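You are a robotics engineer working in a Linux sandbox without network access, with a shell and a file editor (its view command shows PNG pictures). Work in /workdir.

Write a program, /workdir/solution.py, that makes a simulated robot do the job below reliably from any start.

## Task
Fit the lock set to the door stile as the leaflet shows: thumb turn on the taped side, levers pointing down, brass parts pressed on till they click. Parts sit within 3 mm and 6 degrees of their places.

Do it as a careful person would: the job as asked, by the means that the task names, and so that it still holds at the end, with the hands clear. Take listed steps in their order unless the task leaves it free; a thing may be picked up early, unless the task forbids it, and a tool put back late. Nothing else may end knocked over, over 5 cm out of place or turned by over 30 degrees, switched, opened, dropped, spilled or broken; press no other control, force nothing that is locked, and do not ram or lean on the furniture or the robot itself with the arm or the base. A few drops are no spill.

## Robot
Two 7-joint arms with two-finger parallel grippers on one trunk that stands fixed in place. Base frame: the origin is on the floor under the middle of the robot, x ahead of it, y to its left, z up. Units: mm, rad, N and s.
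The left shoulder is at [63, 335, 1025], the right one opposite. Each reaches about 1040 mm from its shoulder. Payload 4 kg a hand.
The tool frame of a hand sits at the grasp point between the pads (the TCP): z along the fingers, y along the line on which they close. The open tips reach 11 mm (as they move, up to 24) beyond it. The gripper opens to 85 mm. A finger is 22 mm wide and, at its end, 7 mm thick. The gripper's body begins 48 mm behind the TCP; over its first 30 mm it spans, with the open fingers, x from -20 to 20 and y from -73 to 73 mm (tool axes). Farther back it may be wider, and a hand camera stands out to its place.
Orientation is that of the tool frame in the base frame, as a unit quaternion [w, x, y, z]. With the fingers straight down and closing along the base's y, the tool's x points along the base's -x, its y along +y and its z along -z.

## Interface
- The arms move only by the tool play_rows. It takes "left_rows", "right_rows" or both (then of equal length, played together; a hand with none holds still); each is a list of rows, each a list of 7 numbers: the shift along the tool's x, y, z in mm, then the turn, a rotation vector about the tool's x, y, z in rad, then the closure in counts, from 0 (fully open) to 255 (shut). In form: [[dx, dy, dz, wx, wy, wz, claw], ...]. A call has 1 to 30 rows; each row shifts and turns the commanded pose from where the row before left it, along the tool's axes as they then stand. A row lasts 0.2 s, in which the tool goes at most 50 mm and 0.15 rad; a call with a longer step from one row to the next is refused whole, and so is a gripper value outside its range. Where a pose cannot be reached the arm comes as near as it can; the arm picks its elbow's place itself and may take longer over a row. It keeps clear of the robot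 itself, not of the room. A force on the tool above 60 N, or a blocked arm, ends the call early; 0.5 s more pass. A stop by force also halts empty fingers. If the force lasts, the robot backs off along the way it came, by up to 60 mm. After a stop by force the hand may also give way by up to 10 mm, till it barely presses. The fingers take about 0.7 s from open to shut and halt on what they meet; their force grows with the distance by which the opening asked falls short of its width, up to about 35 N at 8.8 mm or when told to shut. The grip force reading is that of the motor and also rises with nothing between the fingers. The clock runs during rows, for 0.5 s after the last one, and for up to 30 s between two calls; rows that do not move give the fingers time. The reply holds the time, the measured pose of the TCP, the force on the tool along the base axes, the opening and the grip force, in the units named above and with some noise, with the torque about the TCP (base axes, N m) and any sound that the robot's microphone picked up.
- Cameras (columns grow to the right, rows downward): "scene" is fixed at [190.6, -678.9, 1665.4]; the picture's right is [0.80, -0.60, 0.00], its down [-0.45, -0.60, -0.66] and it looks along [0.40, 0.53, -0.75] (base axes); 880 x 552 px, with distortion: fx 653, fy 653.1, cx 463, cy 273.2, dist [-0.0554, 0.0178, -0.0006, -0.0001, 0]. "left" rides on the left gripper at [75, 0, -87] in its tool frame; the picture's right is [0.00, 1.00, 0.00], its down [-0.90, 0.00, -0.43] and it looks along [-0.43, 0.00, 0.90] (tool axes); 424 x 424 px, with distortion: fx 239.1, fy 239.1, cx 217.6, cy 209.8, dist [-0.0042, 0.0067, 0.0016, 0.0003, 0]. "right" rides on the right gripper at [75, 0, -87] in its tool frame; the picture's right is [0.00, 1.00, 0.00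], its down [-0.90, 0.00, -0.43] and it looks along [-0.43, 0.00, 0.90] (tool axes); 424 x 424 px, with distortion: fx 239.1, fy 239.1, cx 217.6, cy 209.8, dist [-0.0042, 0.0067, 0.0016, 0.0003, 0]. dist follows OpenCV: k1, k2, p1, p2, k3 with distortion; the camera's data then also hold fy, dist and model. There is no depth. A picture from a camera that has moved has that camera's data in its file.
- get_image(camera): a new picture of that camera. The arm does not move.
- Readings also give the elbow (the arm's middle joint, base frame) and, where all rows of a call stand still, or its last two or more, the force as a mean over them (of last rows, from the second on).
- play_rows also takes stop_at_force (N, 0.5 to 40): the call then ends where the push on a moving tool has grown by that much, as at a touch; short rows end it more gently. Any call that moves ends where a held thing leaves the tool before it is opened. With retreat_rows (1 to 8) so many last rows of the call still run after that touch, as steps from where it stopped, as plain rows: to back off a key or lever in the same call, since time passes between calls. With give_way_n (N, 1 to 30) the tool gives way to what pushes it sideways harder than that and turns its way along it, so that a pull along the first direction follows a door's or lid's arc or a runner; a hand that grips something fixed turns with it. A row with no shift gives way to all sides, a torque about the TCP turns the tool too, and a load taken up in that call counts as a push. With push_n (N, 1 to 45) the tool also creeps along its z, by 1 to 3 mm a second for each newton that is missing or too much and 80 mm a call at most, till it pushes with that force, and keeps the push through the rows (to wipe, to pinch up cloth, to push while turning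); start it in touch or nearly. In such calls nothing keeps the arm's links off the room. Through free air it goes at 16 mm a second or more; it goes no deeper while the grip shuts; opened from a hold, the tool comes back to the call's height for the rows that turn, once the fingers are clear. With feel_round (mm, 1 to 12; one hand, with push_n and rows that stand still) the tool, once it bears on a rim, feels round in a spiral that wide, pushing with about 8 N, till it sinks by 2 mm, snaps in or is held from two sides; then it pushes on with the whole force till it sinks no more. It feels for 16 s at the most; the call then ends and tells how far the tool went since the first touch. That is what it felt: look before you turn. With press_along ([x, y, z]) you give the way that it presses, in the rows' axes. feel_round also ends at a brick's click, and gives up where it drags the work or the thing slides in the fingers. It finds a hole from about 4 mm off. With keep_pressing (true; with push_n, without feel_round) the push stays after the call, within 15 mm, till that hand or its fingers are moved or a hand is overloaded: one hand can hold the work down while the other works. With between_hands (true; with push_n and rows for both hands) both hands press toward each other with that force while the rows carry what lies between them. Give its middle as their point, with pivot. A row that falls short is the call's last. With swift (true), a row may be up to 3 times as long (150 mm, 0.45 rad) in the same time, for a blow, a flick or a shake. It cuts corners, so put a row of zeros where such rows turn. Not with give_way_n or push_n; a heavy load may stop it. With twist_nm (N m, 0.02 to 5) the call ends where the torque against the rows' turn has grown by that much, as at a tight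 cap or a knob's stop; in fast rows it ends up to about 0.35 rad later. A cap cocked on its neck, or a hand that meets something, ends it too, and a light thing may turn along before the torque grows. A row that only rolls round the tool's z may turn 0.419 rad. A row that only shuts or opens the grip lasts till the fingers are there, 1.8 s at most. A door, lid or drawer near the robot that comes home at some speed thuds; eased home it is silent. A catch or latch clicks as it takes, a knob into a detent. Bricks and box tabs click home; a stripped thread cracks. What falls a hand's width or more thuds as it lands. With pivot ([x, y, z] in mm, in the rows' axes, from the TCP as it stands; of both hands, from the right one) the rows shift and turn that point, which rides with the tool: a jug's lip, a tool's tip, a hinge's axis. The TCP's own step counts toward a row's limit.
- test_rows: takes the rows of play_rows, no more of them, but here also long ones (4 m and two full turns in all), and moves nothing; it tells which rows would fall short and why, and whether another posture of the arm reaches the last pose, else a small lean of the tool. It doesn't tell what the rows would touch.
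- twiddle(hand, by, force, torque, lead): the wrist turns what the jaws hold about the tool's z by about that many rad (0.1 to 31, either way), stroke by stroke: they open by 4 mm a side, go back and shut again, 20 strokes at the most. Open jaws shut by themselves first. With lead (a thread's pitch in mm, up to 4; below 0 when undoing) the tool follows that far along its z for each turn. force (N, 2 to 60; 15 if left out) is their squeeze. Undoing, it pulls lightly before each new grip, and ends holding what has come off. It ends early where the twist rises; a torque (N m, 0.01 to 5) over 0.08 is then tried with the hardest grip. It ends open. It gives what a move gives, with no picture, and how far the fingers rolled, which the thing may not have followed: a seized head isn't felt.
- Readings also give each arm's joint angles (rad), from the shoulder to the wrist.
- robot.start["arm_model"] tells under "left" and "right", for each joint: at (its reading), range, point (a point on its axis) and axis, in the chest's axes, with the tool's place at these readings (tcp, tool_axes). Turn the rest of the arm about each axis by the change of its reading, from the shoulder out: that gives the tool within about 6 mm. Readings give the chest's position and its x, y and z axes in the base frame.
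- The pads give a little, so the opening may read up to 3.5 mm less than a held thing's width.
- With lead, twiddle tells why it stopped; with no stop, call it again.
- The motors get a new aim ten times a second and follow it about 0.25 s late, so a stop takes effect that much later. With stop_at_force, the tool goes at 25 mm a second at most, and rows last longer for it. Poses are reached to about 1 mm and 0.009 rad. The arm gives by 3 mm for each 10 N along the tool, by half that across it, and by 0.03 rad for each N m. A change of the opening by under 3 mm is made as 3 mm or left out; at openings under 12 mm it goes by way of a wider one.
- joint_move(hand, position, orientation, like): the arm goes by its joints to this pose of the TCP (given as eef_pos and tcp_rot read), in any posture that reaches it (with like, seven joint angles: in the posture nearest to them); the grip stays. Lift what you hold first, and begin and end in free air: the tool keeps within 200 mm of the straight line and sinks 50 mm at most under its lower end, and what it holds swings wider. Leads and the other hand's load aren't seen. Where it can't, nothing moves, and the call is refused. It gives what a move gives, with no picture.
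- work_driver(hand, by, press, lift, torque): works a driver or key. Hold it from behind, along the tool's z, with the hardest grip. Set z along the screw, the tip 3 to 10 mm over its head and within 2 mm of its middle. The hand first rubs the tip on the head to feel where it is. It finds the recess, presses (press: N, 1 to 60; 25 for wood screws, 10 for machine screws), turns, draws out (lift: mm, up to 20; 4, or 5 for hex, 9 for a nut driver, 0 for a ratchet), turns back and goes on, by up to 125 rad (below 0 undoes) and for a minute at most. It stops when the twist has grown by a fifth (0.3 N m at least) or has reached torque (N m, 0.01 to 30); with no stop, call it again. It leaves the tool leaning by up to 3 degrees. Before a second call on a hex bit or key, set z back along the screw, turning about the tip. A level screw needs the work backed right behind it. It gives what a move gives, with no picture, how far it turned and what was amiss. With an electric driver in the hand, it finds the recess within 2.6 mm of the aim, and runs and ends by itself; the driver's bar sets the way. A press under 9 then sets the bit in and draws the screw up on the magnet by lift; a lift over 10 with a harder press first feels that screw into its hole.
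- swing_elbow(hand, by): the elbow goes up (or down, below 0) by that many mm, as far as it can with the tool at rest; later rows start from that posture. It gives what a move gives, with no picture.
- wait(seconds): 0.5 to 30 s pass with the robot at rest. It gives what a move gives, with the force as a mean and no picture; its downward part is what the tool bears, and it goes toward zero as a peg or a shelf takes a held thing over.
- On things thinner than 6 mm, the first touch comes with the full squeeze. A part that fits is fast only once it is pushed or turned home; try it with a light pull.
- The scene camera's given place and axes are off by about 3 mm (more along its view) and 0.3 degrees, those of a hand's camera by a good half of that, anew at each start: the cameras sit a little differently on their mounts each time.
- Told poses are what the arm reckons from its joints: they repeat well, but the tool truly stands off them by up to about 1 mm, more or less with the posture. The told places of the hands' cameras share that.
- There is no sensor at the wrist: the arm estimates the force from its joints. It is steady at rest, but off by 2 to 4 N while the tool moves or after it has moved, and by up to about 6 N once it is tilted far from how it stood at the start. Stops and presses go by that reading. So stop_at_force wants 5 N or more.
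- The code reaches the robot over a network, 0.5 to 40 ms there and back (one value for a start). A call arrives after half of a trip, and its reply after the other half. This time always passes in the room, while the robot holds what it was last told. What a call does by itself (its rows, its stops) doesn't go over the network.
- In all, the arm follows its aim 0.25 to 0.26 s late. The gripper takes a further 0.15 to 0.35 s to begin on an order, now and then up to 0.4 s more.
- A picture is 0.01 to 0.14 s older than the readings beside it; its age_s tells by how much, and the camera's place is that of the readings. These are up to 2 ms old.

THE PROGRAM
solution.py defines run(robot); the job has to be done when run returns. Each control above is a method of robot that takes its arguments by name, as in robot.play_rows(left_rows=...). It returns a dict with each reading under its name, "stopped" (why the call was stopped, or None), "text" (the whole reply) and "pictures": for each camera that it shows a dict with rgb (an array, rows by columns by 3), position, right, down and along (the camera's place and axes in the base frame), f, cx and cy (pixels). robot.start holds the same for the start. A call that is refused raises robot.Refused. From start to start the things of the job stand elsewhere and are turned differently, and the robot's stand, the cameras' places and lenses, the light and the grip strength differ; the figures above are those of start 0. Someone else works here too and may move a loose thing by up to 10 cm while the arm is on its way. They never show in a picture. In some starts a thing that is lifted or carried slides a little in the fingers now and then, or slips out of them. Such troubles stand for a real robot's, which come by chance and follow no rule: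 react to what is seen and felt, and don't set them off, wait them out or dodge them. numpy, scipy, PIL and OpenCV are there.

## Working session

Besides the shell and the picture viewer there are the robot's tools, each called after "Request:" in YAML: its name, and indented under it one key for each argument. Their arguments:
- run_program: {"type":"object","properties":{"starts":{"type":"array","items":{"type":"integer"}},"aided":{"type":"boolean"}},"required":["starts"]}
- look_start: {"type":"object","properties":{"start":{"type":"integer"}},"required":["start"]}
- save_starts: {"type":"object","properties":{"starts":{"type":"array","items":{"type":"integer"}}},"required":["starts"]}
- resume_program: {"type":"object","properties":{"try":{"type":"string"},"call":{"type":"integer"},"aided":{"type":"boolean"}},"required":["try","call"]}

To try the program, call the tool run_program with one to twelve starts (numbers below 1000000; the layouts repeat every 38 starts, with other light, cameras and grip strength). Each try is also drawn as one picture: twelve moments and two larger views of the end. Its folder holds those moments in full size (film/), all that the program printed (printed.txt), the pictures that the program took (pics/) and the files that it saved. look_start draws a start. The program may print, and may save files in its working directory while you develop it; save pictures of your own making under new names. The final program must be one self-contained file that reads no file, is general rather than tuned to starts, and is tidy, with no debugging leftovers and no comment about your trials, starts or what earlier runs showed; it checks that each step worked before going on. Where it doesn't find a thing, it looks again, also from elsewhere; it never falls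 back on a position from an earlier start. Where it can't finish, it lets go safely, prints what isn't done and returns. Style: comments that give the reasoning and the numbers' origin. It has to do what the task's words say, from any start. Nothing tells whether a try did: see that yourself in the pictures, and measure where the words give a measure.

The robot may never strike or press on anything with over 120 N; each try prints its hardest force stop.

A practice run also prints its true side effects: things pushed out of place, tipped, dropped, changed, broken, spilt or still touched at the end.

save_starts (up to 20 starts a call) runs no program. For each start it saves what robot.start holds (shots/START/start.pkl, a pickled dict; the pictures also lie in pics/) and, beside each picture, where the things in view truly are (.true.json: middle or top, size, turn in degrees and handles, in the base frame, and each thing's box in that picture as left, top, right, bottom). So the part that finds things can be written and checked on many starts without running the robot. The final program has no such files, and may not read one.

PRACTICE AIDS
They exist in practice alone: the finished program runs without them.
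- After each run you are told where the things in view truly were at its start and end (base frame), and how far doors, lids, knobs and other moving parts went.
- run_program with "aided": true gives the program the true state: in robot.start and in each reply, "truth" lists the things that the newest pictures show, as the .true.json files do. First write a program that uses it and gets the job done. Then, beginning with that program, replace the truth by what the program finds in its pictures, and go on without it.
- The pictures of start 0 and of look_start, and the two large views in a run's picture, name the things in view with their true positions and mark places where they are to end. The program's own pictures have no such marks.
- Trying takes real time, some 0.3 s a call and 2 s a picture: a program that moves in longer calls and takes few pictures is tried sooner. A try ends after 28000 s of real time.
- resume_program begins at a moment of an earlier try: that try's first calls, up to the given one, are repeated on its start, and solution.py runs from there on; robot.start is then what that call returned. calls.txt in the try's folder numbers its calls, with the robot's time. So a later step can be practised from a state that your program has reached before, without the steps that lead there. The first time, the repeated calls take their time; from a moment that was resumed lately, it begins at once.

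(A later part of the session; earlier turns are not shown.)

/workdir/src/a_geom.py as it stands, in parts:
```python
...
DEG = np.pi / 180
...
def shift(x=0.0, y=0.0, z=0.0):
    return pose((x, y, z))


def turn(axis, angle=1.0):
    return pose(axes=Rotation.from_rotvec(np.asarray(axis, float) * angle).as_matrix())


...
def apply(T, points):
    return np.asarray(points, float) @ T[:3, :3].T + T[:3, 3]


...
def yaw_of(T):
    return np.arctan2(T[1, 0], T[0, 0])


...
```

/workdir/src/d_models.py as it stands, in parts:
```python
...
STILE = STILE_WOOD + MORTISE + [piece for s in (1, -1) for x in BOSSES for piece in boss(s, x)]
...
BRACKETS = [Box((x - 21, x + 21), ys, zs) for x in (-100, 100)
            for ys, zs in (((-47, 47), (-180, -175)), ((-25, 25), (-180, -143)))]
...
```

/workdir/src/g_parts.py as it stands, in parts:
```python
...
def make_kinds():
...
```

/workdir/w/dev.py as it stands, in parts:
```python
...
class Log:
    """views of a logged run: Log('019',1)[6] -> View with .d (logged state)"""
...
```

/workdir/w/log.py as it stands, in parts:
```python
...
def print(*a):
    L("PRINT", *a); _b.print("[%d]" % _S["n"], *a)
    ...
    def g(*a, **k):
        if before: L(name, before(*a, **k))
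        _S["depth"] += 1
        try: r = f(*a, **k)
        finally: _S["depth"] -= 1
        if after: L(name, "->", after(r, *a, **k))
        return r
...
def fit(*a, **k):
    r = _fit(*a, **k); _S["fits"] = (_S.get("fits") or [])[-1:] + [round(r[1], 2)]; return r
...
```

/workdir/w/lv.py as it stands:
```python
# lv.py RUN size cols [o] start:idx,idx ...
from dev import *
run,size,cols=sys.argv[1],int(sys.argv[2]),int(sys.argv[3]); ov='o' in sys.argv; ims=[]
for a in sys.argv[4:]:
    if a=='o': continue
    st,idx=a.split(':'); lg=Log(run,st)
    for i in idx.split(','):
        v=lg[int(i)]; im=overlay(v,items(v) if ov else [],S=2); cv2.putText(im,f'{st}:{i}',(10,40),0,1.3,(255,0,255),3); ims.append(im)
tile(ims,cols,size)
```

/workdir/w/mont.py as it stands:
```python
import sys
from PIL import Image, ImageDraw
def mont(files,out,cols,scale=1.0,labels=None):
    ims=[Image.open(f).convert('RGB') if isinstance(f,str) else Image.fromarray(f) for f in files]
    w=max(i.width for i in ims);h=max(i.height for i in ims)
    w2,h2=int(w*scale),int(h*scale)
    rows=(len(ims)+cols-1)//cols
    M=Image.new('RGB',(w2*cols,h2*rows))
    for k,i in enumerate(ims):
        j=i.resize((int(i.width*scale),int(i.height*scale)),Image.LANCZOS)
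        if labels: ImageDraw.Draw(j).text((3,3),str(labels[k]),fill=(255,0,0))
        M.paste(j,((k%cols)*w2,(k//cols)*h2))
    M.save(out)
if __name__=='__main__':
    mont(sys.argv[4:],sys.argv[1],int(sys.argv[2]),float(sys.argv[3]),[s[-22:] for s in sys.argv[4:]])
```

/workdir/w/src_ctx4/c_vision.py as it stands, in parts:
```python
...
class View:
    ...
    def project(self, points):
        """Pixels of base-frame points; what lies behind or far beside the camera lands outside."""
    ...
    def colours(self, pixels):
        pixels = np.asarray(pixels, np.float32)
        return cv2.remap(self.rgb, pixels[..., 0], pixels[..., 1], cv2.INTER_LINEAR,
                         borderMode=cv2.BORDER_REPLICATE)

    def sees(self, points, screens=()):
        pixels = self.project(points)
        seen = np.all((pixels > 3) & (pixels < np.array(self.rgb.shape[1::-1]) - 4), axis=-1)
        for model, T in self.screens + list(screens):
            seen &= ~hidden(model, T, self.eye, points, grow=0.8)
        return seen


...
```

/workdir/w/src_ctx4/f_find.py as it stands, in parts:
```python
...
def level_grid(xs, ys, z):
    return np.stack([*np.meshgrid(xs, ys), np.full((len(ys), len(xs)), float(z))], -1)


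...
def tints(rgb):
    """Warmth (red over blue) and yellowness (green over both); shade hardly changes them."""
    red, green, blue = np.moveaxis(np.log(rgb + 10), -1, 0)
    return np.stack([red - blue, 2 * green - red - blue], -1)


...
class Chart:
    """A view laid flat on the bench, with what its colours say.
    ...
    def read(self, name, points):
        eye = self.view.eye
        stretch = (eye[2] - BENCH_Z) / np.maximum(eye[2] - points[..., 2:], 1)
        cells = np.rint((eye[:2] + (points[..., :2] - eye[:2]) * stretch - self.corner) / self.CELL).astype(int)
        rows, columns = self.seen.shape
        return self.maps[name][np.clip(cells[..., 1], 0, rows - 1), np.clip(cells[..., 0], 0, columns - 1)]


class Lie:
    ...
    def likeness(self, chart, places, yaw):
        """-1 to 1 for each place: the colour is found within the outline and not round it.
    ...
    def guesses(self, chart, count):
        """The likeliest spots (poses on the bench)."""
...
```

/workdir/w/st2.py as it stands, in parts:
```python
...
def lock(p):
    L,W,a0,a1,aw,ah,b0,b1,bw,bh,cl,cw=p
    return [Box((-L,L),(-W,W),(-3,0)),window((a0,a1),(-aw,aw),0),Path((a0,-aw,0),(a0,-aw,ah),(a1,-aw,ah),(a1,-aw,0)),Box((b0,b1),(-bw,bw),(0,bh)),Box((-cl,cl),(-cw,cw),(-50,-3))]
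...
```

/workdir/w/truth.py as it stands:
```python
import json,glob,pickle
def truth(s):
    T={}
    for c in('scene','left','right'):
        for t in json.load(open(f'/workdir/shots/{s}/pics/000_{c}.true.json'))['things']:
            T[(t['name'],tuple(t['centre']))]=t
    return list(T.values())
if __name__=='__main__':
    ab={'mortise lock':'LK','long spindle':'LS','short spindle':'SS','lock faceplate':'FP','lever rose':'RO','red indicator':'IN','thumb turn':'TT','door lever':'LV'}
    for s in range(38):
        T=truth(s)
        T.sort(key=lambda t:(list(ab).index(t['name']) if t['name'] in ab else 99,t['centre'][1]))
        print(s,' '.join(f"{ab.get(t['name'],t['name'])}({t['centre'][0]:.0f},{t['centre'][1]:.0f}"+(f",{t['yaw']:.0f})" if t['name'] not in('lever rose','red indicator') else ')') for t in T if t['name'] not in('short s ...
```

```bash
cd /workdir; for s in 501 506 509; do echo "== $s"; tac runs/020_start$s/log.txt | awk '{print} /insert /{exit}' | tac | grep -v -E "travel|sight [a-r]|refresh" | cut -c1-170; done; python - <<'E'
import pickle
for s in (501,506,509):
    V=pickle.load(open(f'/workdir/runs/020_start{s}/views.pkl','rb'))
    for v in V[-14:]:
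        print(s,v['n'],[(t['name'][:6],t['centre'],t['size']) for t in v['truth'] if isinstance(t,dict) and ('long' in t['name'])])
E
```

```text
== 501
 834  1260  insert right w19 #3
 845  1278   sight stile pic103 [619.    1.7 920.4] [ 0.3 -0.2 -0.1] 0.66
 847  1279   sight stile pic104 [619.2   0.4 919.4] [ 0.  -0.   0.3] 0.65
 847  1279   held_pose pic104 w18.9 off [ 0.4 -0.  -3. ] [0.  0.1 0.1] [0.76, 0.76] err [ 0.1 -0.7 -0.5] tilt 90/90
 850  1282   sight stile pic105 [619.    1.7 920.5] [ 0.3 -0.2 -0.1] 0.67
 852  1283   sight stile pic106 [619.3   0.4 919.4] [-0.  -0.   0.3] 0.66
 852  1283   held_pose pic106 w18.9 off [ 0.8 -0.  -2.6] [0.  0.1 0.3] [0.75, 0.76] err [-0.  -1.1 -0.8] tilt 90/90
 862  1293   tare -> [ 2.8 -0.6  1.6] [ 0.4  0.1 28.2] [-0.1  0.  -0. ] F[0. 0. 0.] w18.9
 863  1295   creep -> True [-0.3 -1.   1.9] [-0.4  0.2 -0. ] F[-1.1 -0.2  0.4] w18.9
 864  1296   press -> 18  [-0.6 -1.6  1.5] [-0.4  0.2 -0.1] F[-1.2  3.4 17.5] w18.9
 865  1298    # right play_rows snap None
 865  1298   press -> 26  [-0.3 -1.3  0.5] [-0.4 -0.  -0. ] F[ 1.2  7.2 25.7] w18.9
 867  1300   relax -> [-0.3 -1.3  0.5] [-0.4 -0.  -0. ] F[-0.6 -0.6  2.9] w18.9
 869  1304  secure 
 872  1307   sight stile pic107 [619.2   0.1 919.8] [-0.  -0.   0.2] 0.64
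 872  1307   stands_out pic107 0.0 [0.64, 0.78] ([581.0, -61.0, 818.0], 179.0, 90)
 876  1320 PRINT The lock set is fitted.
== 506
 757  1147  insert right w19 #3
 769  1168   sight stile pic99 [620.4   0.3 920.4] [ 0.1  0.  -0.1] 0.82
 771  1168   sight stile pic100 [621.4   0.9 919.5] [-0.  -0.  -0.1] 0.75
 771  1168   held_pose pic100 w18.8 off [ 0.6  0.1 -1. ] [ 0.1  0.1 -0.2] [0.8, 0.8] err [-1.2 -0.2 -0.1] tilt 90/90
 774  1171   sight stile pic101 [620.5   0.1 920.3] [ 0.1  0.  -0. ] 0.82
 776  1172   sight stile pic102 [621.3   0.9 919.5] [-0.  -0.  -0.1] 0.75
 776  1172   held_pose pic102 w18.8 off [ 0.9  0.1 -1. ] [ 0.1  0.1 -0.3] [0.78, 0.78] err [-1.2 -0.4 -0.4] tilt 90/90
 783  1178   tare -> [-2.7  0.6 -2.6] [ 0.   0.1 27.8] [ 0.   0.1 -0.1] F[0. 0. 0.] w18.8
 784  1181   creep -> True [0.1 0.1 0.5] [ 0.1 -0.  -0. ] F[ 1.2 -0.1  2.7] w18.8
 785  1182   press -> 18  [ 0.  -0.3  0.3] [-0.   0.1 -0. ] F[ 1.6  4.7 17.8] w18.8
 786  1184    # right play_rows snap None
 786  1184   press -> 26  [ 0.4  0.3 -0.8] [-0.1  0.3 -0.1] F[ 3.2  7.9 23.3] w18.8
 789  1187   relax -> [ 0.5  0.4 -0.8] [ 0.   0.1 -0.1] F[ 1.1  1.5 -0.5] w18.8
 791  1190  secure 
 794  1193   sight stile pic103 [620.6   1.2 919.3] [-0. -0.  0.] 0.73
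 794  1193   stands_out pic103 -0.6 [0.73, 0.78] ([581.0, -61.0, 818.0], 179.0, 90)
 798  1206 PRINT The lock set is fitted.
== 509
 919  1431  insert left w19 #3
 931  1452   sight stile pic115 [567.1  98.  920. ] [-0.2  0.   0.3] 0.53
 933  1453   sight stile pic116 [571.1 100.  919.7] [-0.  -0.   0.1] 0.59
 933  1453   held_pose pic116 w18.8 off [-1.9  0.  -1.5] [ 0.1  0.2 -0.1] [0.76, 0.76] err [ 1.7  0.  -1.7] tilt 90/90
 936  1455   sight stile pic117 [567.4  98.7 920.1] [-0.4  0.   0. ] 0.56
 938  1456   sight stile pic118 [570.9 100.  919.7] [-0.  -0.   0.1] 0.58
 938  1456   held_pose pic118 w18.8 off [-1.5 -0.  -1.1] [0.1 0.4 0. ] [0.79, 0.79] err [ 1.7 -0.6 -1.8] tilt 90/90
 946  1464   tare -> [-2.5  0.4  0.5] [ 0.2  0.1 27.9] [ 0.2 -0.1 -0.1] F[0. 0. 0.] w18.8
 947  1466   creep -> True [-1.4  1.6  2. ] [ 0.1  0.4 -0. ] F[-1.8  1.1 -0.4] w18.8
 948  1467   press -> 18  [-1.6  1.8  0.9] [ 0.2  0.5 -0.1] F[-0.7 -1.8 17.9] w18.8
 949  1469    # left play_rows snap None
 949  1469   press -> 26  [-2.2  2.4  0.2] [ 0.3  0.4 -0.1] F[ 0.1 -4.5 26.9] w18.8
 951  1471   relax -> [-2.   2.2  0.2] [ 0.1  0.2 -0.1] F[0.3 2.2 2.6] w18.8
 953  1474  secure 
 956  1476   sight stile pic119 [570.9  99.6 921. ] [-0.   0.  -0.1] 0.57
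 956  1476   stands_out pic119 0.4 [0.57, 0.7] ([531.0, 161.0, 818.0], -176.0, 90)
 960  1491 PRINT The lock set is fitted.
501 739 [('long s', [581.0, 2.0, 863.0], [108.0, 8.0, 8.0])]
501 742 [('long s', [581.0, 2.0, 863.0], [108.0, 8.0, 8.0])]
501 760 [('long s', [581.0, 2.0, 863.0], [108.0, 8.0, 8.0])]
501 765 [('long s', [581.0, 2.0, 863.0], [108.0, 8.0, 8.0])]
501 788 [('long s', [581.0, 2.0, 863.0], [108.0, 8.0, 8.0])]
501 793 [('long s', [581.0, 2.0, 863.0], [108.0, 8.0, 8.0])]
501 797 [('long s', [581.0, 2.0, 863.0], [108.0, 8.0, 8.0])]
501 817 [('long s', [581.0, 2.0, 863.0], [108.0, 8.0, 8.0])]
501 837 [('long s', [581.0, 2.0, 863.0], [108.0, 8.0, 8.0])]
501 845 [('long s', [581.0, 2.0, 863.0], [108.0, 8.0, 8.0])]
501 847 [('long s', [581.0, 2.0, 863.0], [108.0, 8.0, 8.0])]
501 850 [('long s', [581.0, 2.0, 863.0], [108.0, 8.0, 8.0])]
501 852 [('long s', [581.0, 2.0, 863.0], [108.0, 8.0, 8.0])]
501 872 [('long s', [581.0, 4.0, 863.0], [108.0, 8.0, 8.0])]
506 667 [('long s', [581.0, -1.0, 863.0], [108.0, 8.0, 8.0])]
506 672 [('long s', [581.0, -1.0, 863.0], [108.0, 8.0, 8.0])]
506 700 [('long s', [581.0, -2.0, 863.0], [108.0, 8.0, 8.0])]
506 703 [('long s', [581.0, -2.0, 863.0], [108.0, 8.0, 8.0])]
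506 721 [('long s', [581.0, -1.0, 863.0], [108.0, 8.0, 8.0])]
506 727 [('long s', [581.0, -1.0, 863.0], [108.0, 8.0, 8.0])]
506 731 [('long s', [581.0, -1.0, 863.0], [108.0, 8.0, 8.0])]
506 743 [('long s', [581.0, -1.0, 863.0], [108.0, 8.0, 8.0])]
506 761 [('long s', [581.0, -1.0, 863.0], [108.0, 8.0, 8.0])]
506 769 [('long s', [581.0, -1.0, 863.0], [108.0, 8.0, 8.0])]
506 771 [('long s', [581.0, -1.0, 863.0], [108.0, 8.0, 8.0])]
506 774 [('long s', [581.0, -1.0, 863.0], [108.0, 8.0, 8.0])]
506 776 [('long s', [581.0, -1.0, 863.0], [108.0, 8.0, 8.0])]
506 794 [('long s', [581.0, 1.0, 863.0], [108.0, 8.0, 8.0])]
509 836 [('long s', [531.0, 101.0, 863.0], [108.0, 8.0, 8.0])]
509 839 [('long s', [531.0, 101.0, 863.0], [108.0, 8.0, 8.0])]
509 841 [('long s', [531.0, 101.0, 863.0], [108.0, 8.0, 8.0])]
509 846 [('long s', [531.0, 101.0, 863.0], [108.0, 8.0, 8.0])]
509 873 [('long s', [531.0, 101.0, 863.0], [108.0, 8.0, 8.0])]
509 878 [('long s', [531.0, 101.0, 863.0], [108.0, 8.0, 8.0])]
509 882 [('long s', [531.0, 101.0, 863.0], [108.0, 8.0, 8.0])]
509 902 [('long s', [531.0, 101.0, 863.0], [108.0, 8.0, 8.0])]
509 923 [('long s', [531.0, 101.0, 863.0], [108.0, 8.0, 8.0])]
509 931 [('long s', [531.0, 101.0, 863.0], [108.0, 8.0, 8.0])]
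509 933 [('long s', [531.0, 101.0, 863.0], [108.0, 8.0, 8.0])]
509 936 [('long s', [531.0, 101.0, 863.0], [108.0, 8.0, 8.0])]
509 938 [('long s', [531.0, 101.0, 863.0], [108.0, 8.0, 8.0])]
509 956 [('long s', [531.0, 96.0, 863.0], [108.0, 8.0, 8.0])]
```

```bash
cd /workdir; echo 502; sed -n '1,/secure/p' runs/020_start502/log.txt | cut -c1-230 | grep -v -E "travel|sight stile" | head -60; echo 503;  cut -c1-200 runs/020_start503/log.txt | grep -v -E "travel|sight stile" | head -70
```

```text
502
   0     0 slack test False
   7    16  sight lock 0 [ 757.6 -286.2] 0.28
   7    16  sight lock 0 [ 752.7 -302.2] 0.30
   7    16  sight long spindle 0 [534.6 239.4] 0.21
   7    16  sight long spindle 0 [730.8 390.9] 0.32
   7    16  sight long spindle 0 [ 711.  -288.4] 0.89
   7    16  sight long spindle 0 [598.7 -78.5] 0.34
   7    16  sight long spindle 0 [ 716. -272.] 0.63
   7    16  sight short spindle 0 [714.2 357. ] 0.44
   7    16  sight short spindle 0 [667.3 359.4] 0.51
   7    16  sight short spindle 0 [748.5 389.1] 0.30
   7    16  sight short spindle 0 [ 653.4 -271.1] 0.94
   7    16  sight short spindle 0 [ 715.1 -273.1] 0.70
   7    16  sight faceplate 0 [695.7 400.9] 0.25
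   7    16  sight faceplate 0 [ 768.3 -305.6] 0.76
   7    16  sight faceplate 0 [ 775.2 -283.1] 0.40
   7    16  sight faceplate 0 [ 760.7 -330.8] 0.37
   7    16  sight thumb turn 0 [569.1 311.1] 0.29
   7    16  sight thumb turn 0 [469.6 -95.7] 0.22
   7    16  sight thumb turn 0 [ 548.4 -225.7] 0.65
   7    16  sight rose 0 [475.6 -94.9] 0.63
   7    16  sight rose 0 [470.3 302.1] 0.50
   7    16  sight rose 0 [472.9 -95.6] 0.81
   7    16  sight rose 0 [ 551.  -220.8] 0.24
   7    16  sight lever 0 [536.2 218.9] 0.49
   7    16  sight lever 0 [536.3 215.4] 0.39
   7    16  sight lever 0 [536.7 251.9] 0.22
   7    16  sight lever 0 [605.2 -87. ] 0.21
   7    16  sight lever 1 [527.3 220.8] 0.21
   7    16  sight lever 1 [590.6 -55.1] 0.53
   7    16  sight lever 1 [524.8 219.6] 0.26
   7    16  sight rest 0 [ 715.5 -290.1] 0.49
  10    34  sight indicator 0 [568.4 310. ] 0.25
  17    61  sight indicator 0 [569.6 308. ] 0.63
  21    73  sight lock 0 [ 760.1 -279.2] 0.26
  27    85  sight lock 0 [ 740.5 -307.7] 0.22
  33    95  sight lock 0 [ 766.8 -327.4] 0.32
  33    95  sight lock 0 [ 775.1 -299.9] 0.31
  33    95 survey -> [671.3  51.4 920.3] [-0.  -0.   0.3] leaflet [ 861.6 -189.2] lockNone long spindle[ 711.  -288.4] short spindle[ 653.4 -271.1] faceplate[ 768.3 -305.6] indicator[569.6 308. ] thumb turn[ 548.4 -225.7] rose[472
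  33    95 do ======== lock cpu 29
  33    95  find None
  36    99   sight lock 0 [678.6 386.8] 0.41
  36    99   sight lock 0 [705.2 385.4] 0.22
  36    99   sight lock 0 [658.1 387.7] 0.23
  36    99  find -> (array([678.6, 386.8]), 0, [([676.0, 389.0, 799.0], -93.0, 0)])
  36    99  pick 
  36    99   pick -> 1.0 left #11 z[ 0.6 -0.  -0.8]
  40   114    sight lock 0 [677.4 387.3] 0.44
  40   114    sight indicator 0 [570.1 310.2] 0.31
  40   114    sight indicator 0 [570.  310.3] 0.30
  40   114    sight indicator 0 [588.  396.2] 0.03
  40   114    sight indicator 0 [791.8 385.4] 0.04
  40   114    sight indicator 0 [745.  370.4] 0.00
  40   114   refresh -> ('pic13', (array([677.4, 387.3, 740.5]), -3), [([676.0, 389.0, 799.0], -93.0, 0)])
  44   119    sight lock 0 [677.2 387.7] 0.07
  44   119   refresh -> ('pic14', None, [([676.0, 389.0, 799.0], -93.0, 0)])
  44   119  pick -> -
  44   119  find [677.4 387.3 740.5]
  58   137   sight lock 0 [679.7 389.5] 0.22
  61   141   sight lock 0 [724.9 -23.7] 0.25
503
   0     0 slack test False
   8    20  sight lock 0 [627.  278.9] 0.29
   8    20  sight lock 0 [586.7 279.8] 0.27
   8    20  sight lock 0 [ 531.6 -401.7] 0.47
   8    20  sight lock 0 [ 531.6 -419.4] 0.47
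   8    20  sight lock 0 [ 531.7 -449.7] 0.26
   8    20  sight lock 0 [ 530.6 -478.2] 0.24
   8    20  sight long spindle 0 [ 472.4 -418.2] 0.87
   8    20  sight long spindle 0 [ 677.1 -553. ] 0.43
   8    20  sight short spindle 0 [ 412.4 -417.4] 0.91
   8    20  sight faceplate 0 [647.1 299.1] 0.27
   8    20  sight faceplate 0 [ 532.5 -417.6] 0.85
   8    20  sight faceplate 0 [ 532.5 -392.7] 0.50
   8    20  sight faceplate 0 [ 532.4 -441.3] 0.46
   8    20  sight faceplate 0 [ 532.2 -479. ] 0.30
   8    20  sight indicator 0 [549.2 117.7] 0.68
   8    20  sight thumb turn 0 [652.6  16.6] 0.20
   8    20  sight thumb turn 0 [ 559.5 -185.3] 0.66
   8    20  sight rose 0 [655.5  11.9] 0.82
   8    20  sight rose 0 [552.3 273.5] 0.20
   8    20  sight rose 0 [ 331.5 -434.8] 0.82
   8    20  sight rose 0 [ 564.8 -188.1] 0.29
   8    20  sight rose 0 [ 661.7 -527.7] 0.30
   8    20  sight lever 0 [390.3 116.3] 0.64
   8    20  sight lever 0 [368.  142.8] 0.22
   8    20  sight lever 0 [ 367.2 -218.4] 0.21
   8    20  sight lever 1 [374.6 146.3] 0.23
   8    20  sight lever 1 [384.8 111.5] 0.22
   8    20  sight lever 1 [ 385.5 -188. ] 0.46
   8    20  sight rest 0 [ 477.6 -418.3] 0.44
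   8    20 survey -> [519.9 -99.4 918.7] [-0. -0.  0.] leaflet [ 673.9 -321.1] lock[627.  278.9] long spindle[ 472.4 -418.2] short spindle[ 412.4 -417.4] faceplate[ 532.5 -417.6] indicator[549.2 117.7
   8    20 do ======== lock cpu 16
   8    20  pick 
   8    20   pick -> 1.0 left #11 z[ 0.6 -0.  -0.8]
  12    44    sight lock 0 [624.7 282.2] 0.37
  12    44   refresh -> ('pic4', (array([624.7, 282.2, 740. ]), 179), [([600.0, 284.0, 799.0], -91.0, 0)])
  12    44  pick -> -
  12    44  pick 
  12    44   pick -> 15.7 left #0 z[ 0.3 -0.  -1. ]
  15    47    sight lock 0 [624.  282.6] 0.41
  15    47    sight indicator 0 [552.5 121.6] 0.70
  15    47   refresh -> ('pic5', (array([624. , 282.6, 740.3]), 179), [([600.0, 284.0, 799.0], -91.0, 0)])
  19    52    sight lock 0 [623.  282.4] 0.38
  19    52    sight indicator 0 [551.9 121. ] 0.74
  19    52   refresh -> ('pic6', (array([623. , 282.4, 739.6]), 179), [([600.0, 284.0, 799.0], -91.0, 0)])
  21    56   creep -> False left at [583.9 283.  855.9] F[0.4 1.2 1.3] w21.8
  24    59  PRINT lock: the fingers shut to 0 mm, not to 10
  24    59  recover 
  26    63  pick 
  26    63   pick -> 15.8 left #4 z[ 0.4 -0.  -0.9]
  30    67    sight lock 0 [617.3 282.6] 0.52
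  30    67    sight indicator 0 [552.4 121.3] 0.70
  30    67   refresh -> ('pic7', (array([617.3, 282.6, 739.9]), 179), [([600.0, 284.0, 799.0], -91.0, 0)])
  34    71    sight lock 0 [610.6 282.7] 0.49
  34    71    sight indicator 0 [551.5 121.3] 0.72
  34    71   refresh -> ('pic8', (array([610.6, 282.7, 739.7]), 179), [([600.0, 284.0, 799.0], -91.0, 0)])
  36    76   creep -> False left at [569.6 283.1 857. ] F[0.5 0.1 2.2] w21.1
  42    81   grasp -> width 11.9 F[ 0.5 -0.6  0.4] off [0.2 0.  0.1] [ 0.  -0.1  0. ]
  44    85  pick -> left w10 #4
  44    85  set_down 
  44    85   pick -> 1.5 right #11 z[ 0.5  0.3 -0.8]
  49    96   creep -> True left at [425.1 307.5 880.5] F[-0.5 -0.2 -4.3] w11.9
  50    97   creep -> True left at [425.3 307.7 880.2] F[-0.1  0.1 -4.5] w11.9
  52   101  pick 
  52   101   pick -> 1.5 right #11 z[ 0.5  0.3 -0.8]
  57   118    sight lock 1 [387.7 286.1] 0.18
  57   118    sight indicator 0 [547.9 122.6] 0.63
  57   118    sight lock 0 [406.5 297. ] 0.27
  57   118    sight lock 0 [456.3 325.7] 0.26
  57   118   refresh -> ('pic9', (array([406.5, 297. , 739.3]), -150), [([434.0, 313.0, 791.0], 120.0, 0)])
```

```bash
cd /workdir/w; python lv.py 020 500 3 o 502:0,13,14 503:4,7,9; cat dev.py | head -90
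```

```text
import sys,glob,json,pickle,os
sys.path.insert(0,'/workdir/w')
for _f in sorted(glob.glob('/workdir/src/[a-y]_*.py')): exec(compile(open(_f).read(),_f,'exec'))
from mont import mont
from vt import loadpic,save,grid
def qpose(p,q): return pose(p,Rotation.from_quat([q[1],q[2],q[3],q[0]]).as_matrix())
def overlay(view,items,S=3,crop=None,gamma=1.0,screens=()):
    im=cv2.resize(np.clip(view.rgb,0,255),None,fx=S,fy=S,interpolation=cv2.INTER_CUBIC)
    im=(255*(np.clip(im,0,255)/255)**gamma).astype(np.uint8); allp=[]
    for model,T in items:
        tr=Trace(view,model,T,3,screens)
        if not tr.count: continue
        m,w,_=tr.match(T,0.8); allp.append(tr.pixels)
        for u,ww in zip(tr.pixels,w):
            cv2.circle(im,tuple(np.round(((u+.5)*S-.5)*16).astype(int)),14,(0,255,0) if ww>0.4 else (255,0,0),-1,cv2.LINE_AA,4)
    if crop is not None and allp:
        p=np.vstack(allp); lo=np.maximum(p.min(0)-crop,0)*S; hi=(p.max(0)+crop)*S
        im=im[int(lo[1]):int(hi[1]),int(lo[0]):int(hi[0])]
    return np.ascontiguousarray(im)
def fitshape(build,p0,obs,slack,iters=(4,3,2,1.3,1,0.8,0.8),psig=3.0):
    """obs: list of [T,[views]]; fits shape params shared and poses"""
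    p=np.array(p0,float); starts=[o[0].copy() for o in obs]
    st=1/np.maximum(np.multiply(slack,[1,1,1,DEG,DEG,DEG]),1e-6)**2
    for w in iters:
      for rep in range(2):
        n=len(p); H=np.eye(n)/psig**2; g=(np.array(p0)-p)/psig**2; blocks=[]
        for o,s0 in zip(obs,starts):
            T=o[0]; off=inv(s0)@T
            A=np.diag(st); b=-st*np.r_[off[:3,3],rotvec(off)]; C=np.zeros((6,n))
            for v in o[1]:
                tr=Trace(v,build(p),T,np.ceil(2*w+1))
                if not tr.count: continue
                miss,wt,sl=tr.match(T,w); sl=sl@T[:3,:3]; J=np.hstack([sl,np.cross(tr.local,sl)]); wt=wt/(1.5*w)**2
                eye=apply(inv(T),v.eye); step=3.0*np.linalg.norm(eye)/v.focal[0]
                P0=np.vstack([e[0] for s in build(p) if s.drawn for e in s.edges(eye,step)])
                from scipy.spatial import cKDTree
                idx=cKDTree(P0).query(tr.local)[1]; Jp=np.zeros((tr.count,n))
                for k in range(n):
                    for eps in (1e-4,-1e-4):
                        q=p.copy(); q[k]+=eps
                        P1=np.vstack([e[0] for s in build(q) if s.drawn for e in s.edges(eye,step)])
                        if len(P1)==len(P0): Jp[:,k]=(((P1-P0)[idx]/eps)*sl).sum(1); break
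                A+=J.T@(wt[:,None]*J); b+=J.T@(wt*miss); C+=J.T@(wt[:,None]*Jp); H+=Jp.T@(wt[:,None]*Jp); g+=Jp.T@(wt*miss)
            Ai=np.linalg.inv(A); H-=C.T@Ai@C; g-=C.T@Ai@b; blocks.append((Ai,b,C))
        dp=np.linalg.solve(H,g); p+=dp
        for o,(Ai,b,C) in zip(obs,blocks):
            s=Ai@(b-C@dp); o[0]=o[0]@shift(*s[:3])@turn(s[3:])
    return p,np.sqrt(np.diag(np.linalg.inv(H)))
np.set_printoptions(precision=2,suppress=True,linewidth=160)
def calib(pic):
    v=View(pic,MOUNT); T=scan(OPEN_HAND,np.eye(4),[v],spread(4,4,6,0.5)); T,sc=fit(OPEN_HAND,T,[v],[1.5,1.5,2,.15,.15,.15],reach=2.5)
    return inv(T)@MOUNT,sc
class Run:
    def __init__(s,name):
        s.dir=glob.glob(f'/workdir/runs/{name}*')[0]; s.fix={}; s.mount={}; s.told={}
        st=int(s.dir.split('start')[-1])
        f=f'/workdir/shots/{st}/start.pkl'
        d=pickle.load(open(f,'rb'))
        for h in('left','right'):
            s.told[h]=inv(qpose(d[h+'_eef_pos'],d[h+'_tcp_rot']))@View(d['pictures'][h]).frame
            s.mount[h],sc=calib(d['pictures'][h])
    def files(s,h): return sorted(glob.glob(f'{s.dir}/pics/*_{h}.png'))
    def view(s,n,h,width=85):
        pic=loadpic(f'{s.dir}/pics/{n:03d}_{h}.png' if isinstance(n,int) else n)
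        if h=='scene': return View(pic)
        tool=View(pic).frame@inv(s.told[h]); v=View(pic,tool@s.mount[h],[(hand_shape(width),tool)]); v.tool=tool
        return v
def ortho(v,T,xr,yr,res):
    xs=np.arange(xr[0],xr[1],res); ys=np.arange(yr[0],yr[1],res)
    P=apply(T,np.stack([*np.meshgrid(xs,ys),np.zeros((len(ys),len(xs)))],-1))
    uv=v.project(P).astype(np.float32)
    return grid(np.clip(cv2.remap(v.rgb,uv[...,0],uv[...,1],cv2.INTER_CUBIC),0,255).astype(np.uint8),xr,yr,res)
class Fake:
    class Refused(Exception): pass
    def __init__(s,st=0): s.start=pickle.load(open(f'/workdir/shots/{st}/start.pkl','rb'))
def setj(arm,q):
    T=arm.chain(q)[2][0]; r=arm.rig.reading; x,y,z,w=Rotation.from_matrix(T[:3,:3]).as_quat()
    r[arm.name+'_joint angles']=list(q); r[arm.name+'_eef_pos']=list(T[:3,3]); r[arm.name+'_tcp_rot']=[w,x,y,z]; arm.aimed=T
def survey(run):
    S,vs=pickle.load(open(run+'/views.pkl','rb')); fs=sorted(glob.glob(run+'/pics/*.png'))
    fs=[f for n in('scene','left','right') for f in fs if f.endswith(f'000_{n}.png')]+[f for f in fs if '/000_' not in f]
    out=[]
    for f,d in zip(fs,vs):
        v=View(loadpic(f),d['frame'],[(hand_shape(85),d['tool'])] if d['tool'] is not None else []); out.append(v)
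    return S,out
from truth import truth
def truepose(t):
    c=t['centre']; a=t['yaw']*DEG; n=t['name']
    if n=='mortise lock': return shift(c[0],c[1],829)@turn(Z,a+np.pi/2)
    if n=='lock faceplate': return shift(c[0],c[1],763)@turn(Z,a+np.pi/2)
```

View /workdir/w/m.png

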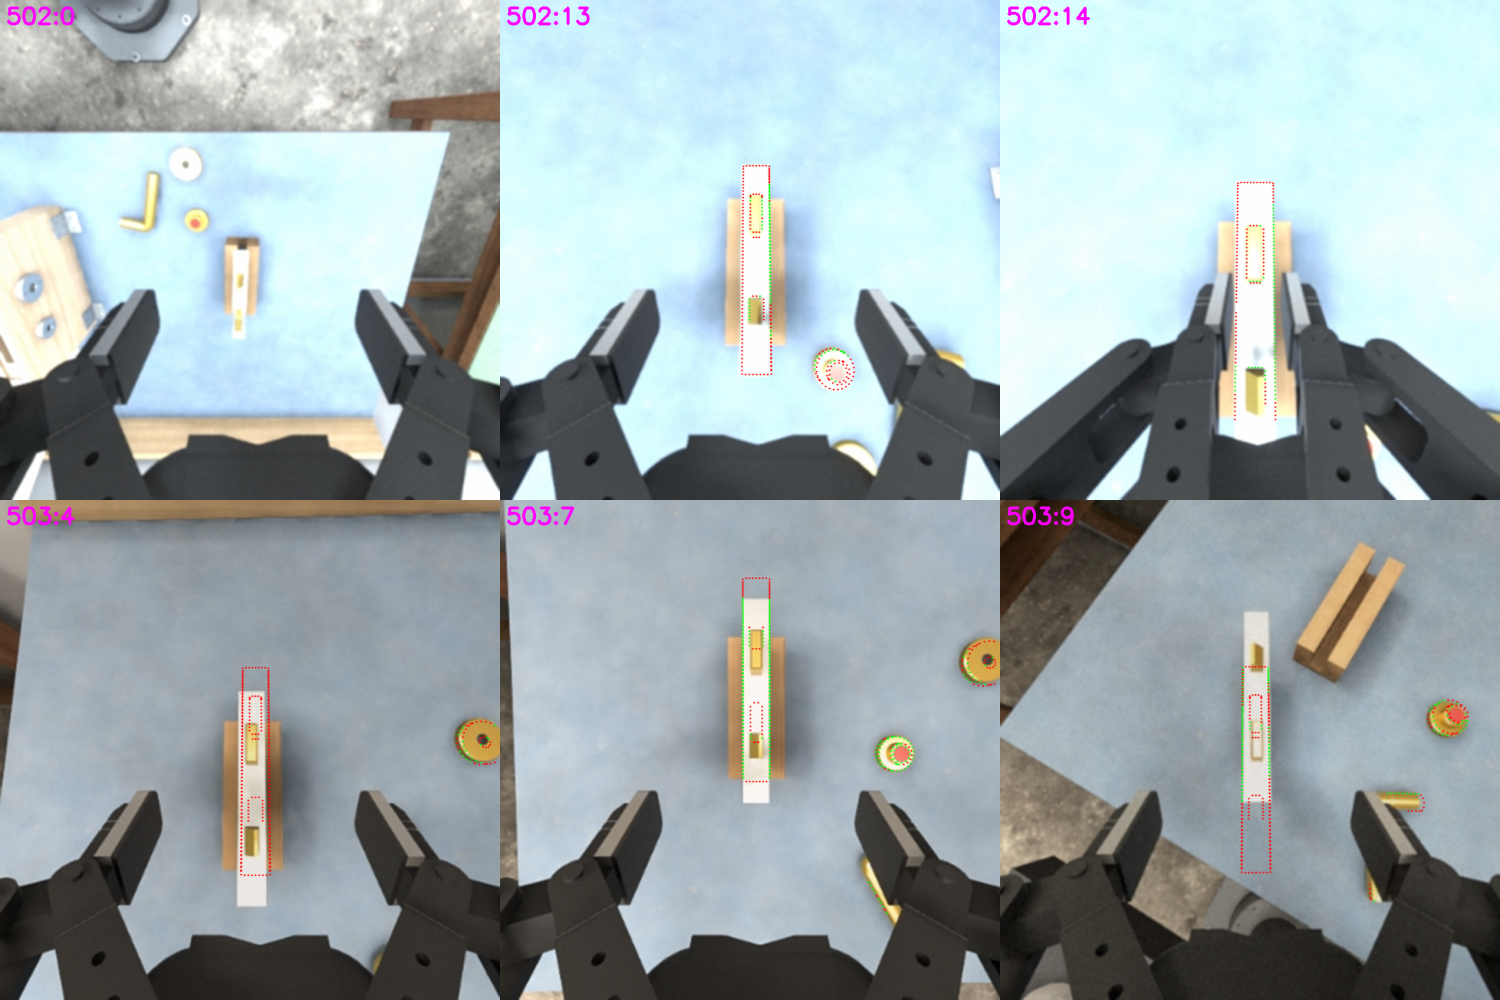

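```bash
cd /workdir/w; sed -n 90,140p dev.py; cat > g1.py <<'E'
from dev import *
K=make_kinds(); lock=K['lock']; lie=lock.lies[0]
for st,i in [(502,0),(502,13),(502,14),(503,0),(503,4),(503,7)]:
    lg=Log('020',st); v=lg[i]; d=v.d
    S=d['stile']; ch=Chart(v,S,[(STILE+BRACKETS,S)])
    t=[q for q in d['truth'] if isinstance(q,dict) and q['name']=='mortise lock'][0]
    sp=shift(t['centre'][0],t['centre'][1],740)@turn(Z,(t['yaw']+90)*DEG)
    print(st,i,'true like %.2f'%lie.likeness(ch,sp[None,:3,3],yaw_of(sp))[0], 'inner %.2f outer %.2f'%(ch.read('metal',apply(sp,lie.inner)).mean(),ch.read('metal',apply(sp,lie.outer)).mean()),
      'share %.2f'%fit(lie.model,sp,[v],(2,2,.7,.1,.1,5),3.0,ch.screens)[1],[ (g[:2,3]-sp[:2,3]).round() for g in lie.guesses(ch,4)])
    print('   along',[round(lie.likeness(ch,(sp@shift(x))[None,:3,3],yaw_of(sp))[0],2) for x in range(-40,41,10)])
E
python g1.py
```

```text
    if n=='lock faceplate': return shift(c[0],c[1],763)@turn(Z,a+np.pi/2)
    if 'spindle' in n: return aim(c,turn(Z,a)[:3,0],Z)
    return shift(c[0],c[1],740)@turn(Z,a)
SURVEYS=sorted(glob.glob('/workdir/runs/018_start*'),key=lambda r:int(r.split('start')[-1])%38)
KINDS=make_kinds()
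class Log:
    """views of a logged run: Log('019',1)[6] -> View with .d (logged state)"""
    def __init__(s,run,st):
        s.dir=f'/workdir/runs/{run}_start{st}'; s.d=pickle.load(open(s.dir+'/views.pkl','rb'))
        fs={h:sorted(glob.glob(f'{s.dir}/pics/*_{h}.png')) for h in('left','right')}
        for d in s.d: d['file']=fs[d['arm']].pop(0) if fs[d['arm']] else None
    def __len__(s): return len(s.d)
    def __getitem__(s,i):
        d=s.d[i]; v=View(loadpic(d['file']),d['frame'],[(hand_shape(d['width']),d['tool'])]); v.d=d; v.tool=d['tool']; return v
def items(v):
    out=[]
    for n,at,held,place in v.d['parts']:
        T=at if at is not None else v.d['stile']@place if place is not None else v.tool@held if held is not None else None
        if T is not None: out.append((KINDS[n].model,T))
    return out
def tile(ims,cols,size=None):
    if size: ims=[cv2.resize(i,(size,size),interpolation=cv2.INTER_AREA) for i in ims]
    h=max(i.shape[0] for i in ims); w=max(i.shape[1] for i in ims)
    ims=[np.pad(i,((0,h-i.shape[0]),(0,w-i.shape[1]),(0,0))) for i in ims]
    while len(ims)%cols: ims.append(ims[0]*0)
    save(np.vstack([np.hstack(ims[i:i+cols]) for i in range(0,len(ims),cols)]))Traceback (most recent call last):
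  File "/workdir/w/g1.py", line 5, in <module>
    S=d['stile']; ch=Chart(v,S,[(STILE+BRACKETS,S)])
                     ~~~~~^^^^^^^^^^^^^^^^^^^^^^^^^^
  File "/workdir/src/f_find.py", line 52, in __init__
    self.corner = stile[:2, 3] - (500, 800)
                  ~~~~~^^^^^^^
TypeError: 'NoneType' object is not subscriptable
```

```bash
cd /workdir/w; sed -i "s/S=d\['stile'\]/S=lg.d[-1]['stile']/; s/(502,0)/(502,2)/; s/(503,0)/(503,2)/" g1.py; python g1.py; python lv.py 020 500 3 502:2,4,6,10,12 503:2
```

```text
502 2 true like 0.50 inner 1.00 outer -0.01 share 0.41 [array([5., 2.]), array([ 176., -415.]), array([ 257., -337.]), array([ 188., -340.])]
   along [np.float64(0.34), np.float64(0.38), np.float64(0.37), np.float64(0.42), np.float64(0.5), np.float64(0.46), np.float64(0.38), np.float64(0.37), np.float64(0.35)]
502 13 true like 0.90 inner 0.95 outer -0.85 share 0.46 [array([-1., -1.]), array([-55.,   2.]), array([32., -4.]), array([-28.,  -1.])]
   along [np.float64(0.69), np.float64(0.67), np.float64(0.71), np.float64(0.78), np.float64(0.9), np.float64(0.83), np.float64(0.72), np.float64(0.62), np.float64(0.65)]
502 14 true like 0.14 inner 0.07 outer -0.13 share 0.39 []
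   along [np.float64(0.04), np.float64(0.1), np.float64(0.06), np.float64(0.05), np.float64(0.14), np.float64(0.15), np.float64(0.1), np.float64(0.16), np.float64(0.13)]
503 2 true like 0.12 inner -0.17 outer -0.39 share 0.70 [array([32., -7.]), array([-22.,  -7.]), array([ 164., -397.]), array([59., -4.])]
   along [np.float64(0.04), np.float64(0.06), np.float64(0.14), np.float64(0.16), np.float64(0.12), np.float64(0.18), np.float64(0.19), np.float64(0.13), np.float64(0.22)]
503 4 true like 0.69 inner 0.38 outer -0.99 share 0.87 [array([ 2., -4.]), array([-25.,  -1.]), array([-52.,  -4.]), array([29., -1.])]
   along [np.float64(0.64), np.float64(0.7), np.float64(0.66), np.float64(0.58), np.float64(0.69), np.float64(0.65), np.float64(0.59), np.float64(0.62), np.float64(0.6)]
503 7 true like 0.71 inner 0.48 outer -0.94 share 0.87 [array([8., 2.]), array([35., -4.]), array([-25.,   2.]), array([62., -1.])]
   along [np.float64(0.46), np.float64(0.54), np.float64(0.59), np.float64(0.61), np.float64(0.71), np.float64(0.7), np.float64(0.64), np.float64(0.6), np.float64(0.55)]
```

View /workdir/w/m.png

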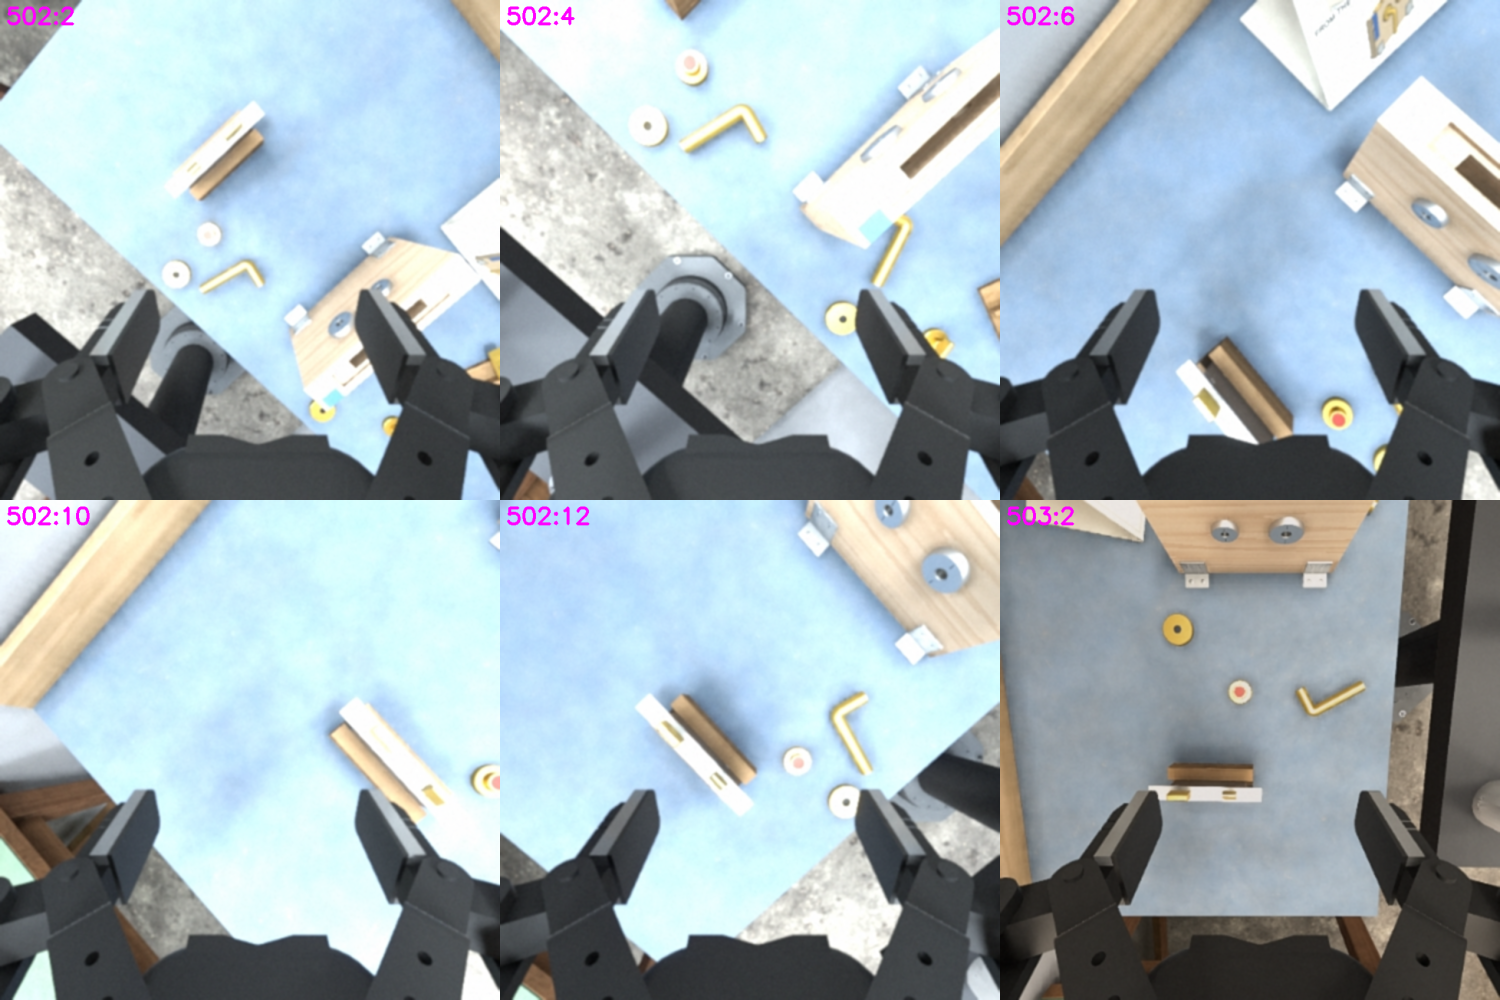

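```bash
cd /workdir/w; cat > g2.py <<'E'
from dev import *
K=make_kinds(); lock=K['lock']; lie=lock.lies[0]
for st in range(500,512):
  lg=Log('020',st)
  for i in [2]+[j for j in range(4,16) if j<len(lg) and lg.d[j]['width']<40][:1]:
    v=lg[i]; d=v.d; S=lg.d[-1]['stile']; ch=Chart(v,S,[(STILE+BRACKETS,S)])
    t=[q for q in d['truth'] if isinstance(q,dict) and q['name']=='mortise lock']
    if not t: continue
    t=t[0]; sp=shift(t['centre'][0],t['centre'][1],740)@turn(Z,(t['yaw']+90)*DEG)
    def col(P):
        P=apply(sp,np.array(P,float)); P=P[v.sees(P)]
        return np.median(v.colours(v.project(P)[None])[0],0).round() if len(P) else None
    B=level_grid(*(ch.corner[i]+np.arange(0,s,2.0) for i,s in enumerate((1100,1600))),740); c=v.colours(v.project(B))[ch.seen]; c=c[c[:,2]>=c[:,0]]
    c=c[np.argsort(c[:,0])]; n=len(c); b=[c[int(n*q)-50:int(n*q)+50].mean(0).round() for q in (.1,.5,.9)]
    f=col([(x,y,89) for x in (-80,-70,-10,0,10,70,80) for y in(-5,5)]); w=col([(x,y,40) for x in range(-60,61,10) for y in(-24,24)])
    print(st,i,'bench',*b,'forend',f,'wood',w,'warmth',[round(float(tints(q)[0]),2) for q in (*b,f,w) if q is not None])
E
python g2.py
```

```text
500 2 bench [148. 168. 195.] [163. 184. 213.] [183. 206. 239.] forend [255. 255. 255.] wood [201. 176. 146.] warmth [-0.26, -0.25, -0.25, 0.0, 0.3]
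500 5 bench [137. 155. 180.] [146. 166. 193.] [158. 179. 208.] forend [163. 165. 169.] wood [174. 142. 109.] warmth [-0.26, -0.26, -0.26, -0.03, 0.44]
501 2 bench [142. 156. 175.] [156. 171. 192.] [173. 189. 211.] forend [241. 238. 237.] wood [187. 154. 104.] warmth [-0.2, -0.2, -0.19, 0.02, 0.55]
501 5 bench [141. 155. 173.] [157. 173. 195.] [172. 189. 211.] forend [245. 242. 239.] wood [185. 146. 107.] warmth [-0.19, -0.21, -0.19, 0.02, 0.51]
502 2 bench [181. 215. 250.] [201. 237. 254.] [226. 254. 254.] forend [254. 254. 254.] wood [254. 237. 207.] warmth [-0.31, -0.22, -0.11, 0.0, 0.2]
502 14 bench [210. 251. 254.] [219. 255. 255.] [233. 254. 254.] forend [255. 255. 255.] wood [253. 222. 174.] warmth [-0.18, -0.15, -0.08, 0.0, 0.36]
503 2 bench [135. 144. 151.] [154. 164. 172.] [171. 183. 191.] forend [226. 223. 220.] wood [174. 151. 111.] warmth [-0.1, -0.1, -0.1, 0.03, 0.42]
503 6 bench [140. 150. 158.] [159. 170. 178.] [173. 185. 194.] forend [236. 231. 223.] wood [152. 116.  78.] warmth [-0.11, -0.11, -0.11, 0.05, 0.61]
504 2 bench [147. 163. 185.] [163. 180. 203.] [185. 204. 228.] forend [254. 251. 246.] wood [198. 161. 131.] warmth [-0.22, -0.21, -0.2, 0.03, 0.39]
504 5 bench [159. 177. 202.] [171. 190. 215.] [189. 209. 235.] forend [254. 254. 254.] wood [221. 177. 136.] warmth [-0.23, -0.22, -0.21, 0.0, 0.46]
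505 2 bench [135. 151. 172.] [152. 171. 195.] [174. 195. 219.] forend [249. 248. 248.] wood [165. 151. 121.] warmth [-0.23, -0.24, -0.22, 0.0, 0.29]
505 5 bench [126. 143. 162.] [136. 154. 174.] [147. 164. 186.] forend [108. 106. 104.] wood [174. 140. 105.] warmth [-0.23, -0.23, -0.22, 0.03, 0.47]
506 2 bench [122. 145. 179.] [140. 165. 202.] [160. 186. 226.] forend [222. 230. 243.] wood [181. 151. 121.] warmth [-0.36, -0.35, -0.33, -0.09, 0.38]
506 5 bench [118. 139. 171.] [135. 159. 195.] [153. 178. 216.] forend [189. 197. 211.] wood [124. 101.  82.] warmth [-0.35, -0.35, -0.33, -0.1, 0.38]
507 2 bench [137. 160. 190.] [151. 174. 207.] [169. 194. 231.] forend [254. 254. 254.] wood [201. 183. 161.] warmth [-0.31, -0.3, -0.3, 0.0, 0.21]
507 5 bench [129. 151. 182.] [139. 161. 192.] [149. 172. 206.] forend [214. 221. 229.] wood [160. 132. 104.] warmth [-0.32, -0.3, -0.31, -0.06, 0.4]
508 2 bench [146. 167. 196.] [162. 186. 218.] [183. 209. 239.] forend [249. 249. 251.] wood [200. 178. 152.] warmth [-0.28, -0.28, -0.25, -0.01, 0.26]
508 5 bench [149. 172. 202.] [165. 190. 222.] [188. 216. 249.] forend [237. 242. 250.] wood [202. 167. 129.] warmth [-0.29, -0.28, -0.27, -0.05, 0.42]
509 2 bench [137. 151. 174.] [154. 168. 193.] [175. 192. 221.] forend [255. 255. 255.] wood [205. 178. 150.] warmth [-0.22, -0.21, -0.22, 0.0, 0.3]
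509 5 bench [145. 160. 186.] [156. 171. 197.] [170. 187. 216.] forend [234. 230. 235.] wood [186. 146. 110.] warmth [-0.23, -0.22, -0.23, -0.0, 0.49]
510 2 bench [134. 146. 157.] [149. 161. 174.] [164. 179. 194.] forend [240. 237. 236.] wood [164. 130.  95.] warmth [-0.15, -0.15, -0.16, 0.02, 0.51]
510 5 bench [130. 142. 154.] [140. 152. 164.] [151. 165. 179.] forend [194. 190. 180.] wood [151. 116.  81.] warmth [-0.16, -0.15, -0.16, 0.07, 0.57]
511 2 bench [145. 154. 163.] [165. 175. 186.] [184. 195. 207.] forend [252. 247. 240.] wood [188. 158.  98.] warmth [-0.11, -0.11, -0.11, 0.05, 0.61]
511 5 bench [139. 147. 156.] [151. 161. 171.] [160. 169. 179.] forend [222. 213. 201.] wood [171. 129.  87.] warmth [-0.11, -0.12, -0.11, 0.09, 0.62]
```

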